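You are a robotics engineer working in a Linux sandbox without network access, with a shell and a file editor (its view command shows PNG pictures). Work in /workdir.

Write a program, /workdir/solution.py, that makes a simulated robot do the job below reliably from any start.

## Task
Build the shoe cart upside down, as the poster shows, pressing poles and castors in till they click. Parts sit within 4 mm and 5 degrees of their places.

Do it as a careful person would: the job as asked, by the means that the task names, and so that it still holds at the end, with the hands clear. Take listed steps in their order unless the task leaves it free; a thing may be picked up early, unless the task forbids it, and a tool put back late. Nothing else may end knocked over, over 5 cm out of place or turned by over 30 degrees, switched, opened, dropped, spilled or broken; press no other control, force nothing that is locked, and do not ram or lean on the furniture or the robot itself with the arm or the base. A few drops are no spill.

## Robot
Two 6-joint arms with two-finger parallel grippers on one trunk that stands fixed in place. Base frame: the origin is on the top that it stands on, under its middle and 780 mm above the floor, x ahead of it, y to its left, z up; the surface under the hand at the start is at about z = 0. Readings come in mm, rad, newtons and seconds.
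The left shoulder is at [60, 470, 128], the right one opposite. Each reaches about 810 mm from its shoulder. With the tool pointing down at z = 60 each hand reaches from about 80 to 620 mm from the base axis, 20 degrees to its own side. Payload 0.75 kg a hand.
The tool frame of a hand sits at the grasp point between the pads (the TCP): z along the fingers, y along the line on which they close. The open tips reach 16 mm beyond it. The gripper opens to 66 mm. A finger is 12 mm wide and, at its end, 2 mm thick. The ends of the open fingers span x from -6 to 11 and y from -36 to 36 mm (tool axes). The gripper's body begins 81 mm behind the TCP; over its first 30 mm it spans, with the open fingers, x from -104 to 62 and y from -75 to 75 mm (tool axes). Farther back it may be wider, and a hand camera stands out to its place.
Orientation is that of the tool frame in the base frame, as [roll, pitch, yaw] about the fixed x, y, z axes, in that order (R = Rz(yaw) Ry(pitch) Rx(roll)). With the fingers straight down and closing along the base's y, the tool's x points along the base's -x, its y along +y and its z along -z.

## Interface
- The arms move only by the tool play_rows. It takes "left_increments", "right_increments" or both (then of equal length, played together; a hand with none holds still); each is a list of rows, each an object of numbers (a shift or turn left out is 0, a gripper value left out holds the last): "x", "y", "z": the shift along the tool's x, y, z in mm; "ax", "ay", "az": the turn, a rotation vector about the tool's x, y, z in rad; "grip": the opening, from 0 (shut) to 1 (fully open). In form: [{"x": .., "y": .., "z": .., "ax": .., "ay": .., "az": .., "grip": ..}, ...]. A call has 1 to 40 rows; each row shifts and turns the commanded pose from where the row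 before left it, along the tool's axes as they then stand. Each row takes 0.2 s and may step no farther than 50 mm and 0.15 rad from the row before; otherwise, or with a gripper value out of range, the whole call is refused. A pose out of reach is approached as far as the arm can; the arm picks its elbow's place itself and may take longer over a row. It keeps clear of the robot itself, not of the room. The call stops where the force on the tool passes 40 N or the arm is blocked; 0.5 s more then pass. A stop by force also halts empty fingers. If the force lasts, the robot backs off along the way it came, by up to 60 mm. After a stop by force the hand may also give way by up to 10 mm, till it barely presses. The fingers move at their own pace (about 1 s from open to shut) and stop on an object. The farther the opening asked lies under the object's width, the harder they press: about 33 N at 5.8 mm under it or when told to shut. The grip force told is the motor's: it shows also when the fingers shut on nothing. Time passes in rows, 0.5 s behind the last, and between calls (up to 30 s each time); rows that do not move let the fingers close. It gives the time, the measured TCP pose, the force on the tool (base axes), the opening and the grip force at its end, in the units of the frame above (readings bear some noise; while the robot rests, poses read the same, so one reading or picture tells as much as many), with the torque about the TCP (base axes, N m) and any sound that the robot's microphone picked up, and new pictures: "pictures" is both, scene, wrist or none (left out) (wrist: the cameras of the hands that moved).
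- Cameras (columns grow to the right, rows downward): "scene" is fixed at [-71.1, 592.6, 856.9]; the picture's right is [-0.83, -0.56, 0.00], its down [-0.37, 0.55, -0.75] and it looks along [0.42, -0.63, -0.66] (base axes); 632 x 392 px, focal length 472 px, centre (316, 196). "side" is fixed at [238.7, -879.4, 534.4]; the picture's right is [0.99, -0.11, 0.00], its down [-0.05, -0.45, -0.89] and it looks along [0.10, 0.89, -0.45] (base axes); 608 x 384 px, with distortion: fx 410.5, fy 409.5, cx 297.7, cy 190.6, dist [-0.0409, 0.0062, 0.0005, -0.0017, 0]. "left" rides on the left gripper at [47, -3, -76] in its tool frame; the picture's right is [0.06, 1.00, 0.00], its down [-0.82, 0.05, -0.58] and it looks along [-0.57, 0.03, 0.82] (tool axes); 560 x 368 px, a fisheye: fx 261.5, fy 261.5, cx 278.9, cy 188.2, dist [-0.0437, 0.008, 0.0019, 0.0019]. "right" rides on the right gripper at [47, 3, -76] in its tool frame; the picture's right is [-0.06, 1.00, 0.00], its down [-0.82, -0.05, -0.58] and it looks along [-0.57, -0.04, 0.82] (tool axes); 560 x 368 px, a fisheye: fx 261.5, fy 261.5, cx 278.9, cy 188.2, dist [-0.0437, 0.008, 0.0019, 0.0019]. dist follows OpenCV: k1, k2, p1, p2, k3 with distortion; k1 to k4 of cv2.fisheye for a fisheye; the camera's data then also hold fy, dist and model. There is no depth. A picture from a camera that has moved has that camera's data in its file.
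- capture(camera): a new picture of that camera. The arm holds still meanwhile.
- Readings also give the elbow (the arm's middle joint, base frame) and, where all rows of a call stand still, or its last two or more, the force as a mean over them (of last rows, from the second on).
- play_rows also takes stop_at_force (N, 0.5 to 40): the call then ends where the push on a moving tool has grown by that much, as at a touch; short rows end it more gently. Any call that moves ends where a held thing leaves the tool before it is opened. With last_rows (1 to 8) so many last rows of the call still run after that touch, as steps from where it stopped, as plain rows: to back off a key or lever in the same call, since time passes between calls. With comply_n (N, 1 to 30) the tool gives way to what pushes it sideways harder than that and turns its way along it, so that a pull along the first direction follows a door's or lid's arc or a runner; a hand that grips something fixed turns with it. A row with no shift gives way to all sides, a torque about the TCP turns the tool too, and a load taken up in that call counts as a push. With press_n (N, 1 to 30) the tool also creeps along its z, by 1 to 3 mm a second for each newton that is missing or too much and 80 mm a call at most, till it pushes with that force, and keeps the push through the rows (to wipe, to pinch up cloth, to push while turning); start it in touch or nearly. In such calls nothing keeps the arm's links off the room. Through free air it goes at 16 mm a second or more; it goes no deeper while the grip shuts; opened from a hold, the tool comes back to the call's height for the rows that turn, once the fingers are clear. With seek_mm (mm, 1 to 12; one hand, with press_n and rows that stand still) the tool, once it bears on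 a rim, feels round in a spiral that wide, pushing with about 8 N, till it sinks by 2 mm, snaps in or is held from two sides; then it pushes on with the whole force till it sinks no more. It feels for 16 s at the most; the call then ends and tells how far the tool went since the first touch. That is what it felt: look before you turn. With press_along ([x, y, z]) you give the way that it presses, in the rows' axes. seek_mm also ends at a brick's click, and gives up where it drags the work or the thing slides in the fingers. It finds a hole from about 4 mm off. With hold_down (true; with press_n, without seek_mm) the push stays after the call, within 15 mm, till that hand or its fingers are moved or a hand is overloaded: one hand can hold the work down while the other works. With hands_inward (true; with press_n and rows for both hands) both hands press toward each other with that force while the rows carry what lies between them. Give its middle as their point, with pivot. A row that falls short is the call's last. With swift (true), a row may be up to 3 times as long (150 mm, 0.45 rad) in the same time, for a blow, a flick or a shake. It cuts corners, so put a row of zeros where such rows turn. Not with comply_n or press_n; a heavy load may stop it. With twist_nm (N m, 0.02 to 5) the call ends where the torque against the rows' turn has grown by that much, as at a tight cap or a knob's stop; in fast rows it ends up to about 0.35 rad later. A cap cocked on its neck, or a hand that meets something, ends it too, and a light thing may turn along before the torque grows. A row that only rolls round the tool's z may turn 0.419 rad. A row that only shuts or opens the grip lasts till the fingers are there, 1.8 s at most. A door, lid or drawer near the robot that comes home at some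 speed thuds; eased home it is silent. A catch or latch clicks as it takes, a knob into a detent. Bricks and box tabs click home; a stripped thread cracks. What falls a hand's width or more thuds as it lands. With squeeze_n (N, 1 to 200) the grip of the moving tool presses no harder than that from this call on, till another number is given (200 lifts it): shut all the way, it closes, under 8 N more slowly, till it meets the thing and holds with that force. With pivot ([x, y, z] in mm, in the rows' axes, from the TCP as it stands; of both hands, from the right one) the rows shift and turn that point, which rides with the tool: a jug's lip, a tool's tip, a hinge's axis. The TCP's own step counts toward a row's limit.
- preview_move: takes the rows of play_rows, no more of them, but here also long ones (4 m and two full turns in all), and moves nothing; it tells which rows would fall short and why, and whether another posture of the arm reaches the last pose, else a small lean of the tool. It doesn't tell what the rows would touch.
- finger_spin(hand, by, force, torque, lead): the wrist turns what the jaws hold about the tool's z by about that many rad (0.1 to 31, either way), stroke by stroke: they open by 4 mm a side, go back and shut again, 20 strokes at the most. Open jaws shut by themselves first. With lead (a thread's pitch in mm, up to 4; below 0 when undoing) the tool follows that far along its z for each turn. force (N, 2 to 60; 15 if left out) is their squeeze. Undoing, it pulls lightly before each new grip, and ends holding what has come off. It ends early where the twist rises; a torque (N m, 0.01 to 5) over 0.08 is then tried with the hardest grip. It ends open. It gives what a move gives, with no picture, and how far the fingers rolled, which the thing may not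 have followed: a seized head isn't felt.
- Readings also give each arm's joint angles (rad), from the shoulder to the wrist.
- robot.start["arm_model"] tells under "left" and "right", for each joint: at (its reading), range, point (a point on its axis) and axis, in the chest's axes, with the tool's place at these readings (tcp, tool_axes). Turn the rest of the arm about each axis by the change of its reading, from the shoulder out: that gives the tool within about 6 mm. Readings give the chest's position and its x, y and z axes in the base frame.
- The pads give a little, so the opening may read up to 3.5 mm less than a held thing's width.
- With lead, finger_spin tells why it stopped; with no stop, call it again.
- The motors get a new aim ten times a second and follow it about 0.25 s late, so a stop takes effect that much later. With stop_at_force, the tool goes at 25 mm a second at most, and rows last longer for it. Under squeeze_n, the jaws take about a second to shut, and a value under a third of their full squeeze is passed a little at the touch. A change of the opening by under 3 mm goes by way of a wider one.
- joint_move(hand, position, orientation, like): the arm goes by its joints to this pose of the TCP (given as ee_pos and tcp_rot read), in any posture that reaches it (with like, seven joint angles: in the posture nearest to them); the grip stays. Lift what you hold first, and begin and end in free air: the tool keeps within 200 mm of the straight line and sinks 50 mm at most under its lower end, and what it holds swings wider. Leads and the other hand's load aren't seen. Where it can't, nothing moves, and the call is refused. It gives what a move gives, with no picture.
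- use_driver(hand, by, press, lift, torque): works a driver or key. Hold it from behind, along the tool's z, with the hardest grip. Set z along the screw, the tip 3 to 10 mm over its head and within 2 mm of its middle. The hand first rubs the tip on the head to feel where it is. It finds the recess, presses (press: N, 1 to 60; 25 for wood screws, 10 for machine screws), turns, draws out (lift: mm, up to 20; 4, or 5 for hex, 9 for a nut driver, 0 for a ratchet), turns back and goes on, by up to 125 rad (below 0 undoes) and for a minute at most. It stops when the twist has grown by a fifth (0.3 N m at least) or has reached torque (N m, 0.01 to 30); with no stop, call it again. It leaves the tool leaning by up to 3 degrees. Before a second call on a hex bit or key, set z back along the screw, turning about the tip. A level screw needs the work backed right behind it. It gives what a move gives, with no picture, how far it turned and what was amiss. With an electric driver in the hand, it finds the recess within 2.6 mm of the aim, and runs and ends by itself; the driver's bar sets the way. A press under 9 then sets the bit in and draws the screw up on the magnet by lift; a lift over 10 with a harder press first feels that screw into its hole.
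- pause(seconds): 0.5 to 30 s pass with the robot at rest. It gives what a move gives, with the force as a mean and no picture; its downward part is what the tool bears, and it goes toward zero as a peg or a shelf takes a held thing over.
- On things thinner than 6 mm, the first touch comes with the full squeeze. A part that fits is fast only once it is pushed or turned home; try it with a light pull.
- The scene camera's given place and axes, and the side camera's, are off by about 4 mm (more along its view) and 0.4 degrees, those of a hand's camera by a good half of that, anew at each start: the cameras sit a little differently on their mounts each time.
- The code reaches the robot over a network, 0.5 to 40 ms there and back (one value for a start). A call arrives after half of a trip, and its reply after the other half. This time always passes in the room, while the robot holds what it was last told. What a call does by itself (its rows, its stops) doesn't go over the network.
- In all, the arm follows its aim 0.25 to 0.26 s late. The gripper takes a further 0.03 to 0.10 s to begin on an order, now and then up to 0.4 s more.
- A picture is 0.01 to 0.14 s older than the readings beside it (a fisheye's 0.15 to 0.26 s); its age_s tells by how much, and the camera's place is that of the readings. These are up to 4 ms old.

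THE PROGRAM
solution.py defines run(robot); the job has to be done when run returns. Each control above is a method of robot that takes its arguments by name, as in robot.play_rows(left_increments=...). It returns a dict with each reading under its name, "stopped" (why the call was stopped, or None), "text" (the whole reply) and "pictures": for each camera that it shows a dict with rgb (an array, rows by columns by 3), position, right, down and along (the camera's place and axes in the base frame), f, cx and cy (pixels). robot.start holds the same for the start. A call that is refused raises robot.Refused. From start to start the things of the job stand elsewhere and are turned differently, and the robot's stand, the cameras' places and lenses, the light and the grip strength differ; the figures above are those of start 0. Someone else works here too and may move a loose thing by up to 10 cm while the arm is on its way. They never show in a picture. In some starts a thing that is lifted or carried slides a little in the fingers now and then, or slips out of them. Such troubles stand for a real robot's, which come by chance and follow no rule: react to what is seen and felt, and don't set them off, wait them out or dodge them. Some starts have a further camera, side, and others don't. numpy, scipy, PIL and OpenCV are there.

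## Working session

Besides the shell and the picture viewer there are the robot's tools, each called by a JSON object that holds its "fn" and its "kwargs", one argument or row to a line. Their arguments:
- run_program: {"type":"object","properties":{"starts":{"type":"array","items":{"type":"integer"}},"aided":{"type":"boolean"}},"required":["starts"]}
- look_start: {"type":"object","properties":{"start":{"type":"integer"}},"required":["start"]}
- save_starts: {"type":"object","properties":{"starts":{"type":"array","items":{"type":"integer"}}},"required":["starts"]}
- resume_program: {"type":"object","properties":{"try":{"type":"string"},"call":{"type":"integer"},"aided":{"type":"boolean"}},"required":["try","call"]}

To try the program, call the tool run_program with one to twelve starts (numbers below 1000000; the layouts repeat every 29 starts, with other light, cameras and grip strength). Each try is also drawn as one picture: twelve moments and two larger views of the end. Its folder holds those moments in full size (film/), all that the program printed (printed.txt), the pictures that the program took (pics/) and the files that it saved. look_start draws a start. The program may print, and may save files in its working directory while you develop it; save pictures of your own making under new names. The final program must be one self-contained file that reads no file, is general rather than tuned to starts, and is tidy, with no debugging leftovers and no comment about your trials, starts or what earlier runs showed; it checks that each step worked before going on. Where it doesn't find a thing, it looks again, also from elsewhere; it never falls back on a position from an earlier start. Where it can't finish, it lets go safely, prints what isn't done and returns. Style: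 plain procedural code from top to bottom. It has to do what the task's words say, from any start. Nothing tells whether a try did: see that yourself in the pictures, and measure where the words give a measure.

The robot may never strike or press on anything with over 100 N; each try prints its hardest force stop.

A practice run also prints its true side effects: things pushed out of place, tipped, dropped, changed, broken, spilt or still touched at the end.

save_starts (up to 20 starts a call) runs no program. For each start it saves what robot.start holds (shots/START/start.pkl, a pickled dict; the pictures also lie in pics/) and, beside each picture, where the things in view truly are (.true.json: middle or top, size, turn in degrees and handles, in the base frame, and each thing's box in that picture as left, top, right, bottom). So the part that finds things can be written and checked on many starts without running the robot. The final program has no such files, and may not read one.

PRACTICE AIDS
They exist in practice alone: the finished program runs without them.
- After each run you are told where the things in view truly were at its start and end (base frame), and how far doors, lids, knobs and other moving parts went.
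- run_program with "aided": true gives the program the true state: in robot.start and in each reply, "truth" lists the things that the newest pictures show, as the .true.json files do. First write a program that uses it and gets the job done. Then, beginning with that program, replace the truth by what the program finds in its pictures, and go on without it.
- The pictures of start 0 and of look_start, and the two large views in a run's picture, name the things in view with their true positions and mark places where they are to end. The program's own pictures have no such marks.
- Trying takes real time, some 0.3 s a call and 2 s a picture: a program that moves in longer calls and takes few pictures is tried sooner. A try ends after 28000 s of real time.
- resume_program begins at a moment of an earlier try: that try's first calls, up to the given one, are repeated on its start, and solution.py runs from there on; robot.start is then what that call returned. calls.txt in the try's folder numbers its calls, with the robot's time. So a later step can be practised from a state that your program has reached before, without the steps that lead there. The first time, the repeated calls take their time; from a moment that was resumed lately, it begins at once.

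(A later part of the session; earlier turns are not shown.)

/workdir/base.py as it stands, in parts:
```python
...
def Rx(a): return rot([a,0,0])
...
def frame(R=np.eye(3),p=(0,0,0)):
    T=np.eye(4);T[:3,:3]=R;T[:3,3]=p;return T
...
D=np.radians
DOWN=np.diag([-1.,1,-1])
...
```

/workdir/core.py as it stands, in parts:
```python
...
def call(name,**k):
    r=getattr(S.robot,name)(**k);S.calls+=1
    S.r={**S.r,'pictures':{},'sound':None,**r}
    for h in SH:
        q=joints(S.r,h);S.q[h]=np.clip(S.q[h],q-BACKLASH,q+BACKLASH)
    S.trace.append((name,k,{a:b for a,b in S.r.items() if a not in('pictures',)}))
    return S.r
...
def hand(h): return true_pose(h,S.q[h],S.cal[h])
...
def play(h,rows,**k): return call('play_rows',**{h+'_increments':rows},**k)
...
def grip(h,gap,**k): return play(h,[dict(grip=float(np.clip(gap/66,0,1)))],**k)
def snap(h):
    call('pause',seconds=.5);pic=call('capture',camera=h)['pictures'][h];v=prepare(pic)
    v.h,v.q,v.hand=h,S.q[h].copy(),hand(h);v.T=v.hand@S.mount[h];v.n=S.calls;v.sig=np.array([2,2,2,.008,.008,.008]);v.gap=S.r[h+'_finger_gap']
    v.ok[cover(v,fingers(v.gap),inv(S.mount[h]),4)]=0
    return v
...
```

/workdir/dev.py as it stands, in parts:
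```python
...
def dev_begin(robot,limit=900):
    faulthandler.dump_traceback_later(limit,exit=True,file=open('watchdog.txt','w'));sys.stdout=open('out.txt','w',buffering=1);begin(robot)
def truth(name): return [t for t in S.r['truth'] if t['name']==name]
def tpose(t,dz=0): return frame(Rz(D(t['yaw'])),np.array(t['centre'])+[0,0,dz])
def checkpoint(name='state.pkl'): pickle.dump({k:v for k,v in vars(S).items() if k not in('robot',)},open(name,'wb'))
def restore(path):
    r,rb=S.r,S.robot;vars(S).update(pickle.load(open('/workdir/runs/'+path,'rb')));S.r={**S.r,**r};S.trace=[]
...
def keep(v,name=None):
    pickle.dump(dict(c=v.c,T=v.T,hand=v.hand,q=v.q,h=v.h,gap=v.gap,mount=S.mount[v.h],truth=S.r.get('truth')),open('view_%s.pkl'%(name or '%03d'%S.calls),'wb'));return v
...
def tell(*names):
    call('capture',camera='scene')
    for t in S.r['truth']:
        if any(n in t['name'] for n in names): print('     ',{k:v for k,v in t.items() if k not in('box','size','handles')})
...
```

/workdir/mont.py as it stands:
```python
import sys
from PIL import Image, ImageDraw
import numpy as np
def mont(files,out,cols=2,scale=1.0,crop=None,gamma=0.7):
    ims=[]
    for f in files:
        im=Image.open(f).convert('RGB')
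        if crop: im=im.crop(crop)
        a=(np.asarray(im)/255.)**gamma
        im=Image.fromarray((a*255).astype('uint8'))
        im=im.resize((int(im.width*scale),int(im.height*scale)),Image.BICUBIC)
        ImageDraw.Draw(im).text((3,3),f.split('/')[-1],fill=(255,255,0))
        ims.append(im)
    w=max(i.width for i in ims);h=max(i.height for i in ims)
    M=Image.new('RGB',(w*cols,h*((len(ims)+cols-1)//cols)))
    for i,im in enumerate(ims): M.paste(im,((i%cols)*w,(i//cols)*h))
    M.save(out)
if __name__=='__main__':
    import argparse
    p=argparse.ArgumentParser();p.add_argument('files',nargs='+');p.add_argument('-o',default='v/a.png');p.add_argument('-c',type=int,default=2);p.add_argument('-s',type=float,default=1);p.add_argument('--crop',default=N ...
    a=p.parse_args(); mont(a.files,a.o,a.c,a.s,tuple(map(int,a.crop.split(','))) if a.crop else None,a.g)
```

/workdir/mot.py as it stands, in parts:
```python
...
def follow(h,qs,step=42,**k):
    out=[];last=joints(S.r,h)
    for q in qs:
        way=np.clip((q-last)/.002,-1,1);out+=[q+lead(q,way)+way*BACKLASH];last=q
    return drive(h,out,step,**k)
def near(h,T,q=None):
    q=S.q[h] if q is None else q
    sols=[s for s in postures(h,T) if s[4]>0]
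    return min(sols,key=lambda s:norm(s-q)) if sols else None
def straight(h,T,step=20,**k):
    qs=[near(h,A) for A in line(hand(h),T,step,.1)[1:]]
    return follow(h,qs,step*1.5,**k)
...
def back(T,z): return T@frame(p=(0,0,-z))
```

View /workdir/v/a.png

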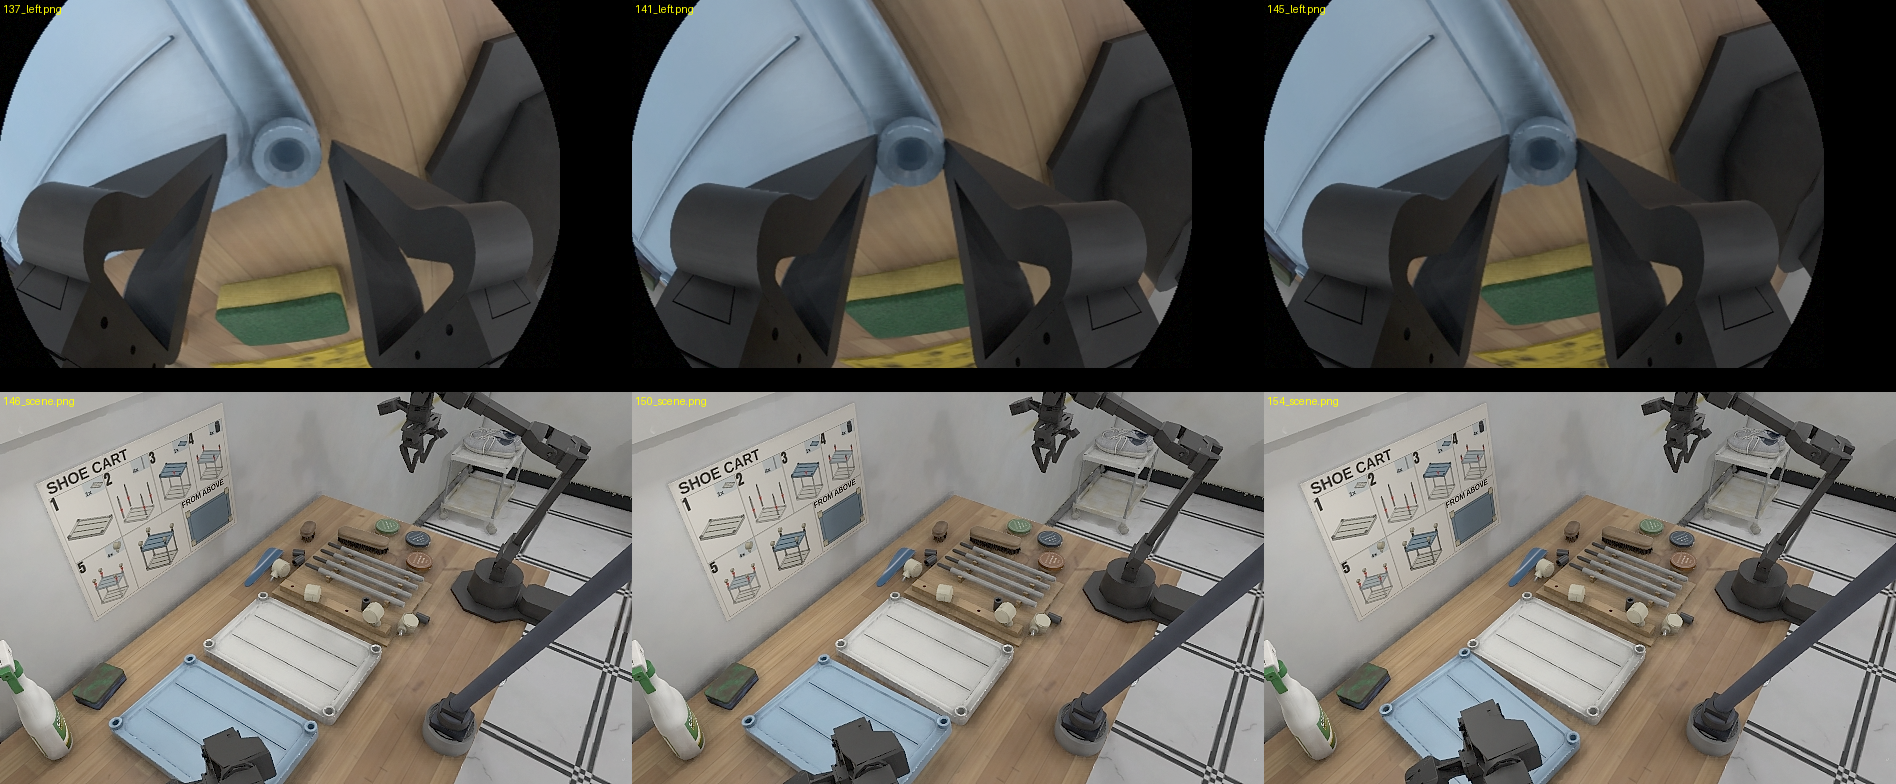

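```bash
cd /workdir
cat > solution.py <<'E'
import sys;sys.path.insert(0,'/workdir')
from dev import *
def run(robot):
    dev_begin(robot,500);restore('011_start0/state.pkl');h=S.h='left'
    for th in (0,20,35,48):
        tell('blue');B=tpose(truth('blue cart shelf')[0],-17)
        R=Rx(D(th))@DOWN;gap=30+th*.15
        # inner fingertip just above the deck, beside the rim
        T=B@frame(R,(0,93,20.7))@frame(p=(-3.4,gap/2,-17))
        follow(h,[near(h,up(T,80))]);grip(h,gap);straight(h,up(T,25));straight(h,T,6);straight(h,up(T,-1),6);log(th,err(h,T))
        for k in range(4):
            g=gap-(gap-17)*(k+1)/4;T=B@frame(R,(0,93+(k+1),20.))@frame(p=(-3.4,g/2,-17));grip(h,g);straight(h,T,6)
        grip(h,0);keep(snap(h));log(S.r['left_finger_gap'],S.r['left_grasp_force'],err(h,T))
        for z in (8,16,30,50):
            straight(h,up(T,z),4);call('pause',seconds=.5);log(z,err(h,up(T,z)),S.r['left_finger_gap'],S.r['left_mean force'],S.r['left_wrist_torque']);tell('blue')
        keep(snap(h));straight(h,up(T,2),4);call('pause',seconds=.5);grip(h,40);straight(h,up(T,80))
E
sed -i 's/R=Rx(D(th))@DOWN/R=Rx(D(-th))@DOWN/' solution.py; python -c "
from base import *
print(Rx(D(-30))@DOWN)"
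```

```text
[[-1.         0.         0.       ]
 [ 0.         0.8660254 -0.5      ]
 [ 0.        -0.5       -0.8660254]]
```

{"fn": "resume_program", "kwargs": {
  "try": "011_start0",
  "call": 43,
  "aided": true
}}

```text
start 0: the program ran to its end; ended at 230 s after 140 calls; force stops 1, the hardest at 40 N; side effects: none; picture: runs/018_start0/film.png
truly, at the start (base frame, mm): white cart shelf middle [385.0, 5.0, 17.0], turned 0.0 degrees; blue cart shelf middle [385.0, 270.0, 17.0], turned 0.0 degrees; castor sleeve middle [315.0, -223.0, 25.0], turned 162.0 degrees; castor sleeve middle [177.0, -271.0, 11.0], turned 90.0 degrees; castor sleeve middle [597.0, -322.0, 11.0], turned 113.0 degrees; castor sleeve middle [576.0, -291.0, 11.0], turned 171.0 degrees; cart pole middle [385.0, -273.0, 28.0], turned -90.0 degrees; castor middle [269.0, -173.0, 35.0], turned -90.0 degrees; cart pole middle [385.0, -313.0, 28.0], turned -90.0 degrees; castor middle [189.0, -200.0, 21.0], turned 178.0 degrees; cart pole middle [385.0, -353.0, 28.0], turned -90.0 degrees; castor middle [591.0, -206.0, 8.0], turned 172.0 degrees; cart pole middle [385.0, -393.0, 28.0], turned -90.0 degrees; castor middle [442.0, -174.0, 33.0], turned 19.0 degrees; lid of the brown polish middle [280.0, -480.0, 16.0], turned -80.0 degrees; sponge middle [290.0, 500.0, 16.0]
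truly, at the end (base frame, mm): white cart shelf middle [385.0, 2.0, 17.0], turned 0.0 degrees; blue cart shelf middle [393.0, 234.0, 17.0], turned 1.0 degrees; castor sleeve middle [315.0, -223.0, 25.0], turned 162.0 degrees; castor sleeve middle [177.0, -271.0, 11.0], turned 90.0 degrees; castor sleeve middle [597.0, -322.0, 11.0], turned 113.0 degrees; castor sleeve middle [576.0, -291.0, 11.0], turned 171.0 degrees; cart pole middle [385.0, -273.0, 28.0], turned -90.0 degrees; castor middle [269.0, -173.0, 35.0], turned -90.0 degrees; cart pole middle [385.0, -313.0, 28.0], turned -90.0 degrees; castor middle [189.0, -200.0, 21.0], turned 178.0 degrees; cart pole middle [385.0, -353.0, 28.0], turned -90.0 degrees; castor middle [591.0, -206.0, 8.0], turned 172.0 degrees; cart pole middle [385.0, -393.0, 28.0], turned -90.0 degrees; castor middle [442.0, -174.0, 33.0], turned 19.0 degrees; nail brush middle [450.0, 500.0, 17.0], turned 10.0 degrees; sponge middle [290.0, 500.0, 16.0]
```

```bash
cd /workdir; cat runs/018_start0/out.txt | cut -c1-200 | sed "s/{'name': 'blue cart shelf', //" | paste -s | sed 's/\t\[/\n[/g'; python mont.py runs/018_start0/pics/*left.png -c 4 -s .85 -o v/a.png
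```

```text
      'centre': [385.0, 270.0, 17.0], 'yaw': 0.0, 'tilt': 0, 'foot_top_z': [0.0, 34.0]}
[49] 0 [-1.1 -0.4  0.6  0.   0.2  0.1]
[60] 17.8 32.6 [-1.6  0.1 -1.2  0.2  0.3 -0.2]
[62] 8 [-0.8 -0.3  2.9 -0.1 -0.3 -0.1] 17.8 [0.19, -0.11, -5.61] [0.06, -0.02, -0.02]	      'centre': [385.0, 267.0, 20.0], 'yaw': 0.0, 'tilt': 2, 'foot_top_z': [0.0, 40.0]}
[65] 16 [-0.7 -0.4  2.4 -0.1 -0.3 -0.1] 17.8 [0.66, 0.16, -5.24] [0.01, -0.04, -0.02]	      'centre': [384.0, 267.0, 24.0], 'yaw': 0.0, 'tilt': 4, 'foot_top_z': [0.0, 49.0]}
[67] stopped stopped in row 5 (left hand): the held thing left the tool; the commanded pose is now the measured one
[68] 30 [-1.3 -0.2  0.8  0.1  0.2 -0.1] 0.2 [1.04, -0.73, 0.62] [0.07, 0.11, 0.0]	      'centre': [384.0, 258.0, 17.0], 'yaw': 0.0, 'tilt': 0, 'foot_top_z': [0.0, 34.0]}
[71] 50 [ 1.  -0.9  2.8 -0.  -0.  -0.1] 0.2 [0.19, 0.17, -2.97] [-0.01, -0.13, -0.03]	      'centre': [384.0, 258.0, 17.0], 'yaw': 0.0, 'tilt': 0, 'foot_top_z': [0.0, 34.0]}	      'centre': [386.0, 241.0, 17.0], 'yaw': 0.0, 'tilt': 0, 'foot_top_z': [0.0, 34.0]}
[84] 20 [ 1.   0.6  1.3 -0.2 -0.2  0. ]
[95] 19.7 31.7 [ 1.3 -1.5  2.1 -0.1 -0.2  0.3]
[97] 8 [ 2.9 -2.3  6.8 -0.5 -1.   0.2] 19.6 [0.24, 0.15, -6.6] [0.31, -0.15, 0.05]	      'centre': [386.0, 240.0, 20.0], 'yaw': 0.0, 'tilt': 1, 'foot_top_z': [0.0, 39.0]}
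[100] 16 [ 2.3 -2.   6.1 -0.4 -0.7 -0.1] 20.0 [0.45, 0.2, -6.57] [0.27, -0.17, 0.05]	      'centre': [386.0, 240.0, 23.0], 'yaw': 0.0, 'tilt': 3, 'foot_top_z': [0.0, 47.0]}
[102] stopped stopped in row 6 (left hand): the held thing left the tool; the commanded pose is now the measured one
[103] 30 [-0.1 -1.9  1.8 -0.4 -0.1  0.2] 0.0 [-2.03, 0.26, -0.51] [-0.01, -0.1, 0.04]	      'centre': [387.0, 235.0, 17.0], 'yaw': 0.0, 'tilt': 0, 'foot_top_z': [0.0, 34.0]}
[106] 50 [ 0.7 -1.6  3.4 -0.3 -0.7 -0.1] 0.0 [0.26, 0.4, -3.25] [-0.03, -0.12, 0.02]	      'centre': [387.0, 235.0, 17.0], 'yaw': 0.0, 'tilt': 0, 'foot_top_z': [0.0, 34.0]}	      'centre': [391.0, 236.0, 17.0], 'yaw': 1.0, 'tilt': 0, 'foot_top_z': [0.0, 34.0]}
[119] 35 [ -6.3  10.1 -22.9   2.7   2.1  -1.2]
[130] 0.1 25.9 [ -3.7   5.9 -11.2   1.5   1.   -1. ]
[132] 8 [-3.8  6.3 -9.3  1.6  0.5 -0.7] 0.1 [-2.39, -0.38, -1.3] [-0.01, -0.08, 0.07]	      'centre': [393.0, 232.0, 17.0], 'yaw': 0.0, 'tilt': 0, 'foot_top_z': [0.0, 34.0]}
[135] 16 [ -3.    6.7 -12.6   1.8   1.1  -0.7] 0.1 [3.46, -0.52, -2.36] [0.01, -0.09, 0.07]	      'centre': [393.0, 232.0, 17.0], 'yaw': 0.0, 'tilt': 0, 'foot_top_z': [0.0, 34.0]}
[138] 30 [ -4.5   6.3 -12.8   1.7   1.3  -0.6] 0.1 [0.05, -0.48, -3.5] [-0.01, -0.12, 0.09]	      'centre': [393.0, 232.0, 17.0], 'yaw': 0.0, 'tilt': 0, 'foot_top_z': [0.0, 34.0]}
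[141] 50 [ -3.    6.  -12.5   1.6   0.9  -0.6] 0.1 [0.04, -0.33, -3.21] [-0.02, -0.11, 0.05]	      'centre': [393.0, 232.0, 17.0], 'yaw': 0.0, 'tilt': 0, 'foot_top_z': [0.0, 34.0]}	      'centre': [393.0, 234.0, 17.0], 'yaw': 1.0, 'tilt': 0, 'foot_top_z': [0.0, 34.0]}
[154] 48 [ -9.9  11.  -29.7   3.3   2.7  -1.3]
[165] 0.0 25.9 [ -4.8   5.3 -12.3   1.5   1.2  -0.6]
[167] 8 [ -4.8   6.2 -10.7   1.6   0.9  -0.7] 0.0 [1.94, -0.08, -0.77] [-0.04, 0.03, -0.02]	      'centre': [393.0, 234.0, 17.0], 'yaw': 1.0, 'tilt': 0, 'foot_top_z': [0.0, 34.0]}
[170] 16 [ -4.1   6.2 -10.7   1.6   1.2  -0.7] 0.0 [2.01, -0.71, -2.59] [0.06, -0.04, 0.08]	      'centre': [393.0, 234.0, 17.0], 'yaw': 1.0, 'tilt': 0, 'foot_top_z': [0.0, 34.0]}
[173] 30 [ -3.8   5.5 -12.8   1.3   1.1  -0.3] 0.0 [0.1, -0.28, -3.3] [0.05, -0.08, 0.13]	      'centre': [393.0, 234.0, 17.0], 'yaw': 1.0, 'tilt': 0, 'foot_top_z': [0.0, 34.0]}
[176] 50 [ -4.2   6.1 -12.    1.6   1.3  -0.4] 0.0 [-0.16, -0.27, -3.13] [0.04, -0.09, 0.07]	      'centre': [393.0, 234.0, 17.0], 'yaw': 1.0, 'tilt': 0, 'foot_top_z': [0.0, 34.0]}
```

View /workdir/v/a.png

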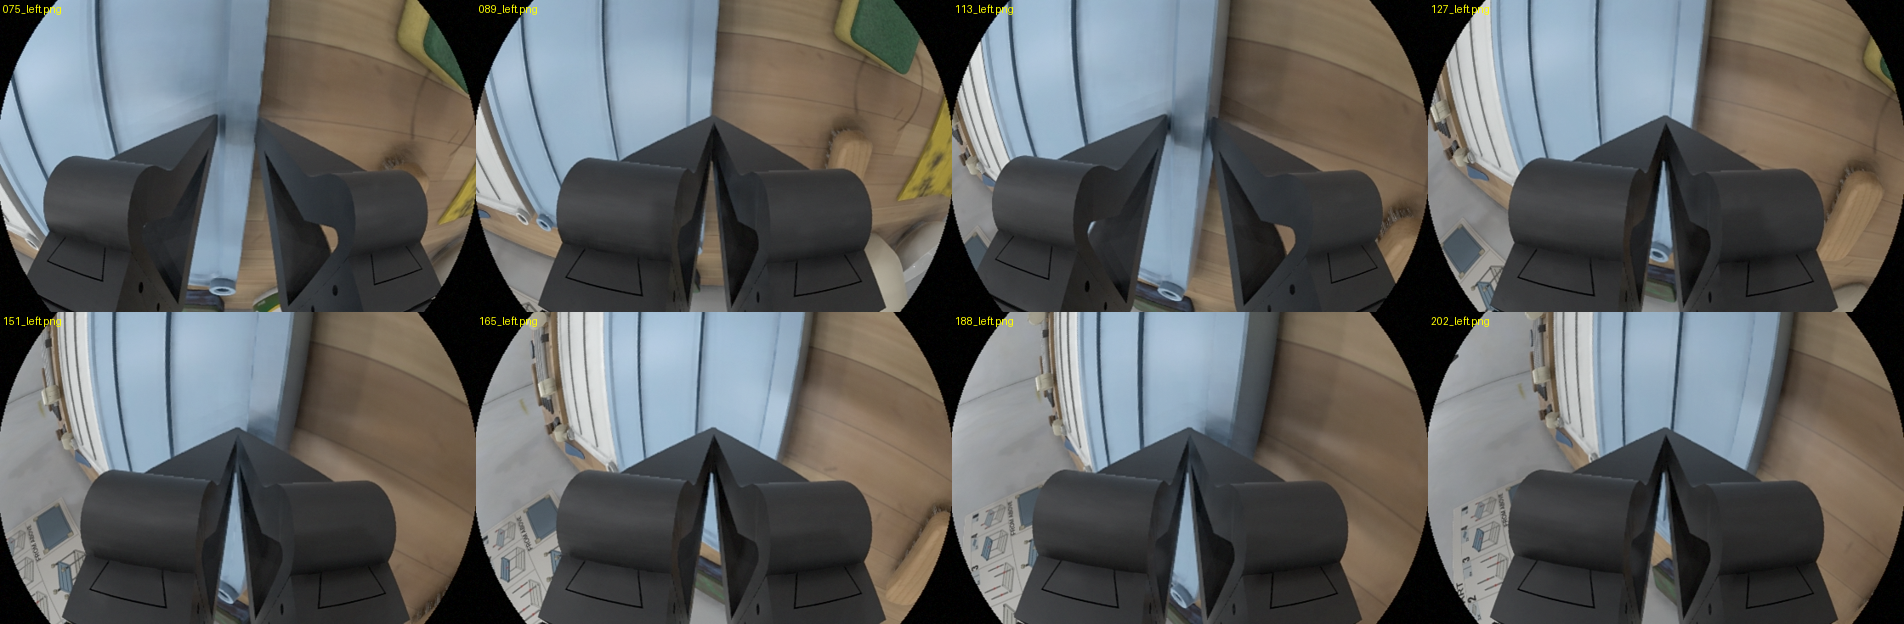

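```bash
cd /workdir
cat > solution.py <<'E'
import sys;sys.path.insert(0,'/workdir')
from dev import *
def run(robot):
    dev_begin(robot,500);restore('011_start0/state.pkl');h=S.h='left'
    B=S.at['blue'];th=12;gap=28
    T=B@frame(Rx(D(th))@DOWN,(0,-106.5,20.5-gap/2*np.sin(D(th))))@frame(p=(-3.4,0,-17))
    follow(h,[near(h,up(T,80))]);grip(h,gap);straight(h,up(T,25));straight(h,T,6);straight(h,up(T,-1),6);log(th,err(h,T))
    grip(h,0);keep(snap(h));log(S.r['left_finger_gap'],S.r['left_grasp_force'],err(h,T));G=inv(B)@hand(h)
    def tilted(a,y): return frame(Rx(-D(a)),(385,y,0))@frame(p=(0,-115,0))
    for a0 in range(0,90,15):
        ok=follow(h,[near(h,tilted(a,385-110*(a/90)**2)@G) for a in np.arange(a0+1,a0+15.1,1)],8);call('pause',seconds=.5)
        a=a0+15;log(a,err(h,tilted(a,385-110*(a/90)**2)@G),S.r['left_finger_gap'],S.r['left_mean force'],S.r['left_wrist_torque'],np.degrees(S.q[h]));tell('blue')
        if not ok: return
    B=tilted(90,275);T=B@G;straight(h,up(T,-2),4);keep(snap(h));grip(h,28);straight(h,back(T,15),5);straight(h,back(T,60));tell('blue');checkpoint()
    T=frame(DOWN,(385-3,275+12,230-25))
    grip(h,60);follow(h,[near(h,up(back(B@G,60),80)),near(h,up(T,80))]);straight(h,T,8);log(err(h,T));keep(snap(h));grip(h,0);log(S.r['left_finger_gap'],err(h,T));keep(snap(h));tell('blue')
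    T=up(T,60);straight(h,T,6);tell('blue');p=np.array([370,330,270])
    follow(h,[near(h,frame(DOWN,p))],15)
    for a in range(15,91,15):
        follow(h,[near(h,frame(Rx(D(-a))@DOWN,p))],10);call('pause',seconds=.5);log(a,err(h,frame(Rx(D(-a))@DOWN,p)),S.r['left_finger_gap'],S.r['left_mean force'],S.r['left_wrist_torque']);tell('blue')
    keep(snap(h));call('pause',seconds=20);tell('blue')
    for f in (22,15,10):
        play(h,[dict(grip=0.)]*5,squeeze_n=f);call('pause',seconds=3);log(f,S.r['left_finger_gap'],S.r['left_grasp_force']);tell('blue')
E
```

```text
(no output)
```

{"fn": "resume_program", "kwargs": {
  "try": "011_start0",
  "call": 43,
  "aided": true
}}

```text
start 0: the program ran to its end; ended at 188 s after 76 calls; force stops 0; side effects: none; picture: runs/019_start0/film.png
truly, at the start (base frame, mm): white cart shelf middle [385.0, 5.0, 17.0], turned 0.0 degrees; blue cart shelf middle [385.0, 270.0, 17.0], turned 0.0 degrees; castor sleeve middle [315.0, -223.0, 25.0], turned 162.0 degrees; castor sleeve middle [177.0, -271.0, 11.0], turned 90.0 degrees; castor sleeve middle [597.0, -322.0, 11.0], turned 113.0 degrees; castor sleeve middle [576.0, -291.0, 11.0], turned 171.0 degrees; cart pole middle [385.0, -273.0, 28.0], turned -90.0 degrees; castor middle [269.0, -173.0, 35.0], turned -90.0 degrees; cart pole middle [385.0, -313.0, 28.0], turned -90.0 degrees; castor middle [189.0, -200.0, 21.0], turned 178.0 degrees; cart pole middle [385.0, -353.0, 28.0], turned -90.0 degrees; castor middle [591.0, -206.0, 8.0], turned 172.0 degrees; cart pole middle [385.0, -393.0, 28.0], turned -90.0 degrees; castor middle [442.0, -174.0, 33.0], turned 19.0 degrees; lid of the brown polish middle [280.0, -480.0, 16.0], turned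 -80.0 degrees; sponge middle [290.0, 500.0, 16.0]
truly, at the end (base frame, mm): white cart shelf middle [385.0, 5.0, 17.0], turned 0.0 degrees; blue cart shelf middle [275.0, 238.0, 32.0], turned -25.0 degrees; castor sleeve middle [315.0, -223.0, 25.0], turned 162.0 degrees; castor sleeve middle [177.0, -271.0, 11.0], turned 90.0 degrees; castor sleeve middle [597.0, -322.0, 11.0], turned 113.0 degrees; castor sleeve middle [576.0, -291.0, 11.0], turned 171.0 degrees; cart pole middle [385.0, -273.0, 28.0], turned -90.0 degrees; castor middle [269.0, -173.0, 35.0], turned -90.0 degrees; cart pole middle [385.0, -313.0, 28.0], turned -90.0 degrees; castor middle [189.0, -200.0, 21.0], turned 178.0 degrees; cart pole middle [385.0, -353.0, 28.0], turned -90.0 degrees; castor middle [591.0, -206.0, 8.0], turned 172.0 degrees; cart pole middle [385.0, -393.0, 28.0], turned -90.0 degrees; castor middle [442.0, -174.0, 33.0], turned 19.0 degrees; spray bottle trigger middle [616.0, 463.0, 225.0], turned to -0.0 degrees (shut 0.0, open 20.0); nail brush middle [450.0, 500.0, 17.0], turned 10.0 degrees
truly, parts that move: fourth cart wheel pair turns from 0 (shut) to 360 (open) degrees: -1.2 at the start, -1.2 to -1.2 on the way, -1.2 at the end; spray bottle trigger turns from 0 (shut) to 20 (open) degrees: -0 at the start, -0 to -0 on the way, -0 at the end
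```

```bash
cd /workdir; cat runs/019_start0/out.txt; ls runs/019_start0; cat solution.py
```

```text
[48] 12 [0.2 0.5 0.9 0.3 0.1 0.2]
[51] 18.8 33.4 [-0.4  0.8 -0.1  0.3 -0.1 -0. ]
[53] 15 [-0.8  0.   5.6 -0.5 -0.5 -0.3] 18.3 [4.49, -4.61, -3.79] [-0.23, 0.06, -0.05] [43.6 19.2 91.5 -1.2 65.6 41. ]
      {'name': 'blue cart shelf', 'centre': [386.0, 273.0, 44.0], 'yaw': 0.0, 'tilt': 14, 'foot_top_z': [0.0, 88.0]}
[56] 30 [-0.4 -0.2  4.  -0.  -0.3  0. ] 18.3 [4.88, -3.55, -2.8] [-0.15, 0.05, -0.05] [35.4  8.2 98.8 13.2 61.7 27.3]
      {'name': 'blue cart shelf', 'centre': [386.0, 280.0, 71.0], 'yaw': 0.0, 'tilt': 29, 'foot_top_z': [0.0, 142.0]}
[59] 45 [-0.  -1.   4.8 -0.4 -0.2  0.3] 18.3 [4.76, -2.73, -3.36] [-0.15, -0.13, 0.01] [ 25.3   0.7 104.7  29.6  62.5  11.4]
      {'name': 'blue cart shelf', 'centre': [385.0, 289.0, 93.0], 'yaw': 0.0, 'tilt': 44, 'foot_top_z': [0.0, 185.0]}
[62] 60 [ 0.7 -0.7  4.8 -0.2 -0.4  0.2] 18.3 [4.29, -1.61, -3.22] [-0.05, -0.13, 0.1] [ 14.1  -3.1 110.2  46.7  67.7  -4.8]
      {'name': 'blue cart shelf', 'centre': [385.0, 294.0, 108.0], 'yaw': 0.0, 'tilt': 59, 'foot_top_z': [0.0, 216.0]}
[65] 75 [-0.3 -1.2  3.8 -0.5 -0.   0.2] 18.2 [0.5, -0.13, -1.46] [0.12, -0.16, 0.06] [  3.6  -2.7 115.1  61.   76.2 -19.4]
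      {'name': 'blue cart shelf', 'centre': [386.0, 299.0, 115.0], 'yaw': 0.0, 'tilt': 73, 'foot_top_z': [0.0, 230.0]}
[68] 90 [ 0.3 -0.1  2.5 -0.3  0.1  0.2] 18.0 [0.44, -0.17, -0.27] [0.17, -0.04, 0.01] [ -4.    1.9 120.2  72.6  86.1 -32.7]
      {'name': 'blue cart shelf', 'centre': [386.0, 299.0, 116.0], 'yaw': 1.0, 'tilt': 86, 'foot_top_z': [0.0, 232.0]}
      {'name': 'blue cart shelf', 'centre': [383.0, 365.0, 122.0], 'yaw': -6.0, 'tilt': 83, 'foot_top_z': [-1.0, 246.0]}
[79] [ 0.  -0.3  1.3 -0.  -0.2 -0. ]
[82] 0.0 [ 0.1 -0.3  1.9 -0.  -0.2 -0. ]
      {'name': 'blue cart shelf', 'centre': [275.0, 238.0, 32.0], 'yaw': -25.0, 'tilt': 5, 'foot_top_z': [0.0, 64.0]}
      {'name': 'blue cart shelf', 'centre': [275.0, 238.0, 32.0], 'yaw': -25.0, 'tilt': 5, 'foot_top_z': [0.0, 64.0]}
[90] 15 [-0.7 -0.7  1.   0.1  0.2  0.2] 0.0 [4.36, -1.5, 2.01] [0.08, 0.12, -0.01]
      {'name': 'blue cart shelf', 'centre': [275.0, 238.0, 32.0], 'yaw': -25.0, 'tilt': 5, 'foot_top_z': [0.0, 64.0]}
[93] 30 [ 0.2 -0.1  0.4  0.2  0.1  0. ] 0.0 [4.53, -1.05, 2.37] [0.05, 0.09, -0.01]
      {'name': 'blue cart shelf', 'centre': [275.0, 238.0, 32.0], 'yaw': -25.0, 'tilt': 5, 'foot_top_z': [0.0, 64.0]}
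[96] 45 [ 0.3 -0.2  0.6 -0.   0.1 -0.2] 0.0 [4.97, -0.07, 1.72] [0.04, 0.06, -0.07]
      {'name': 'blue cart shelf', 'centre': [275.0, 238.0, 32.0], 'yaw': -25.0, 'tilt': 5, 'foot_top_z': [0.0, 64.0]}
[99] 60 [0.8 0.5 1.4 0.1 0.  0.2] 0.0 [-0.32, -0.16, 1.09] [0.05, -0.05, 0.03]
      {'name': 'blue cart shelf', 'centre': [275.0, 238.0, 32.0], 'yaw': -25.0, 'tilt': 5, 'foot_top_z': [0.0, 64.0]}
[102] 75 [-0.4 -0.4  0.4  0.   0.2 -0.1] 0.0 [0.37, -0.33, 1.66] [0.1, -0.05, 0.09]
      {'name': 'blue cart shelf', 'centre': [275.0, 238.0, 32.0], 'yaw': -25.0, 'tilt': 5, 'foot_top_z': [0.0, 64.0]}
[105] 90 [-0.6 -0.1  1.1 -0.1 -0.1  0. ] 0.0 [-0.09, -0.8, 1.52] [0.07, 0.02, 0.08]
      {'name': 'blue cart shelf', 'centre': [275.0, 238.0, 32.0], 'yaw': -25.0, 'tilt': 5, 'foot_top_z': [0.0, 64.0]}
      {'name': 'blue cart shelf', 'centre': [275.0, 238.0, 32.0], 'yaw': -25.0, 'tilt': 5, 'foot_top_z': [0.0, 64.0]}
[112] 22 0.0 25.8
      {'name': 'blue cart shelf', 'centre': [275.0, 238.0, 32.0], 'yaw': -25.0, 'tilt': 5, 'foot_top_z': [0.0, 64.0]}
[115] 15 0.0 26.1
      {'name': 'blue cart shelf', 'centre': [275.0, 238.0, 32.0], 'yaw': -25.0, 'tilt': 5, 'foot_top_z': [0.0, 64.0]}
[118] 10 0.0 25.6
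      {'name': 'blue cart shelf', 'centre': [275.0, 238.0, 32.0], 'yaw': -25.0, 'tilt': 5, 'foot_top_z': [0.0, 64.0]}
calls.txt
film
film.png
out.txt
pics
printed.txt
solution.py
state.pkl
view_051.pkl
view_072.pkl
view_081.pkl
view_084.pkl
view_108.pkl
watchdog.txt
import sys;sys.path.insert(0,'/workdir')
from dev import *
def run(robot):
    dev_begin(robot,500);restore('011_start0/state.pkl');h=S.h='left'
    B=S.at['blue'];th=12;gap=28
    T=B@frame(Rx(D(th))@DOWN,(0,-106.5,20.5-gap/2*np.sin(D(th))))@frame(p=(-3.4,0,-17))
    follow(h,[near(h,up(T,80))]);grip(h,gap);straight(h,up(T,25));straight(h,T,6);straight(h,up(T,-1),6);log(th,err(h,T))
    grip(h,0);keep(snap(h));log(S.r['left_finger_gap'],S.r['left_grasp_force'],err(h,T));G=inv(B)@hand(h)
    def tilted(a,y): return frame(Rx(-D(a)),(385,y,0))@frame(p=(0,-115,0))
    for a0 in range(0,90,15):
        ok=follow(h,[near(h,tilted(a,385-110*(a/90)**2)@G) for a in np.arange(a0+1,a0+15.1,1)],8);call('pause',seconds=.5)
        a=a0+15;log(a,err(h,tilted(a,385-110*(a/90)**2)@G),S.r['left_finger_gap'],S.r['left_mean force'],S.r['left_wrist_torque'],np.degrees(S.q[h]));tell('blue')
        if not ok: return
    B=tilted(90,275);T=B@G;straight(h,up(T,-2),4);keep(snap(h));grip(h,28);straight(h,back(T,15),5);straight(h,back(T,60));tell('blue');checkpoint()
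    T=frame(DOWN,(385-3,275+12,230-25))
    grip(h,60);follow(h,[near(h,up(back(B@G,60),80)),near(h,up(T,80))]);straight(h,T,8);log(err(h,T));keep(snap(h));grip(h,0);log(S.r['left_finger_gap'],err(h,T));keep(snap(h));tell('blue')
    T=up(T,60);straight(h,T,6);tell('blue');p=np.array([370,330,270])
    follow(h,[near(h,frame(DOWN,p))],15)
    for a in range(15,91,15):
        follow(h,[near(h,frame(Rx(D(-a))@DOWN,p))],10);call('pause',seconds=.5);log(a,err(h,frame(Rx(D(-a))@DOWN,p)),S.r['left_finger_gap'],S.r['left_mean force'],S.r['left_wrist_torque']);tell('blue')
    keep(snap(h));call('pause',seconds=20);tell('blue')
    for f in (22,15,10):
        play(h,[dict(grip=0.)]*5,squeeze_n=f);call('pause',seconds=3);log(f,S.r['left_finger_gap'],S.r['left_grasp_force']);tell('blue')
```

```bash
cd /workdir; wc -l *.py
```

```text
   81 base.py
   80 core.py
   64 dev.py
   32 exp.py
   21 mont.py
   44 mot.py
   33 see.py
   23 solution.py
   13 t1.py
    9 t2.py
   21 t3.py
   34 t4.py
   27 t5.py
   10 t6.py
   23 t7.py
   20 t8.py
   14 tab.py
  150 vis.py
  699 total
```

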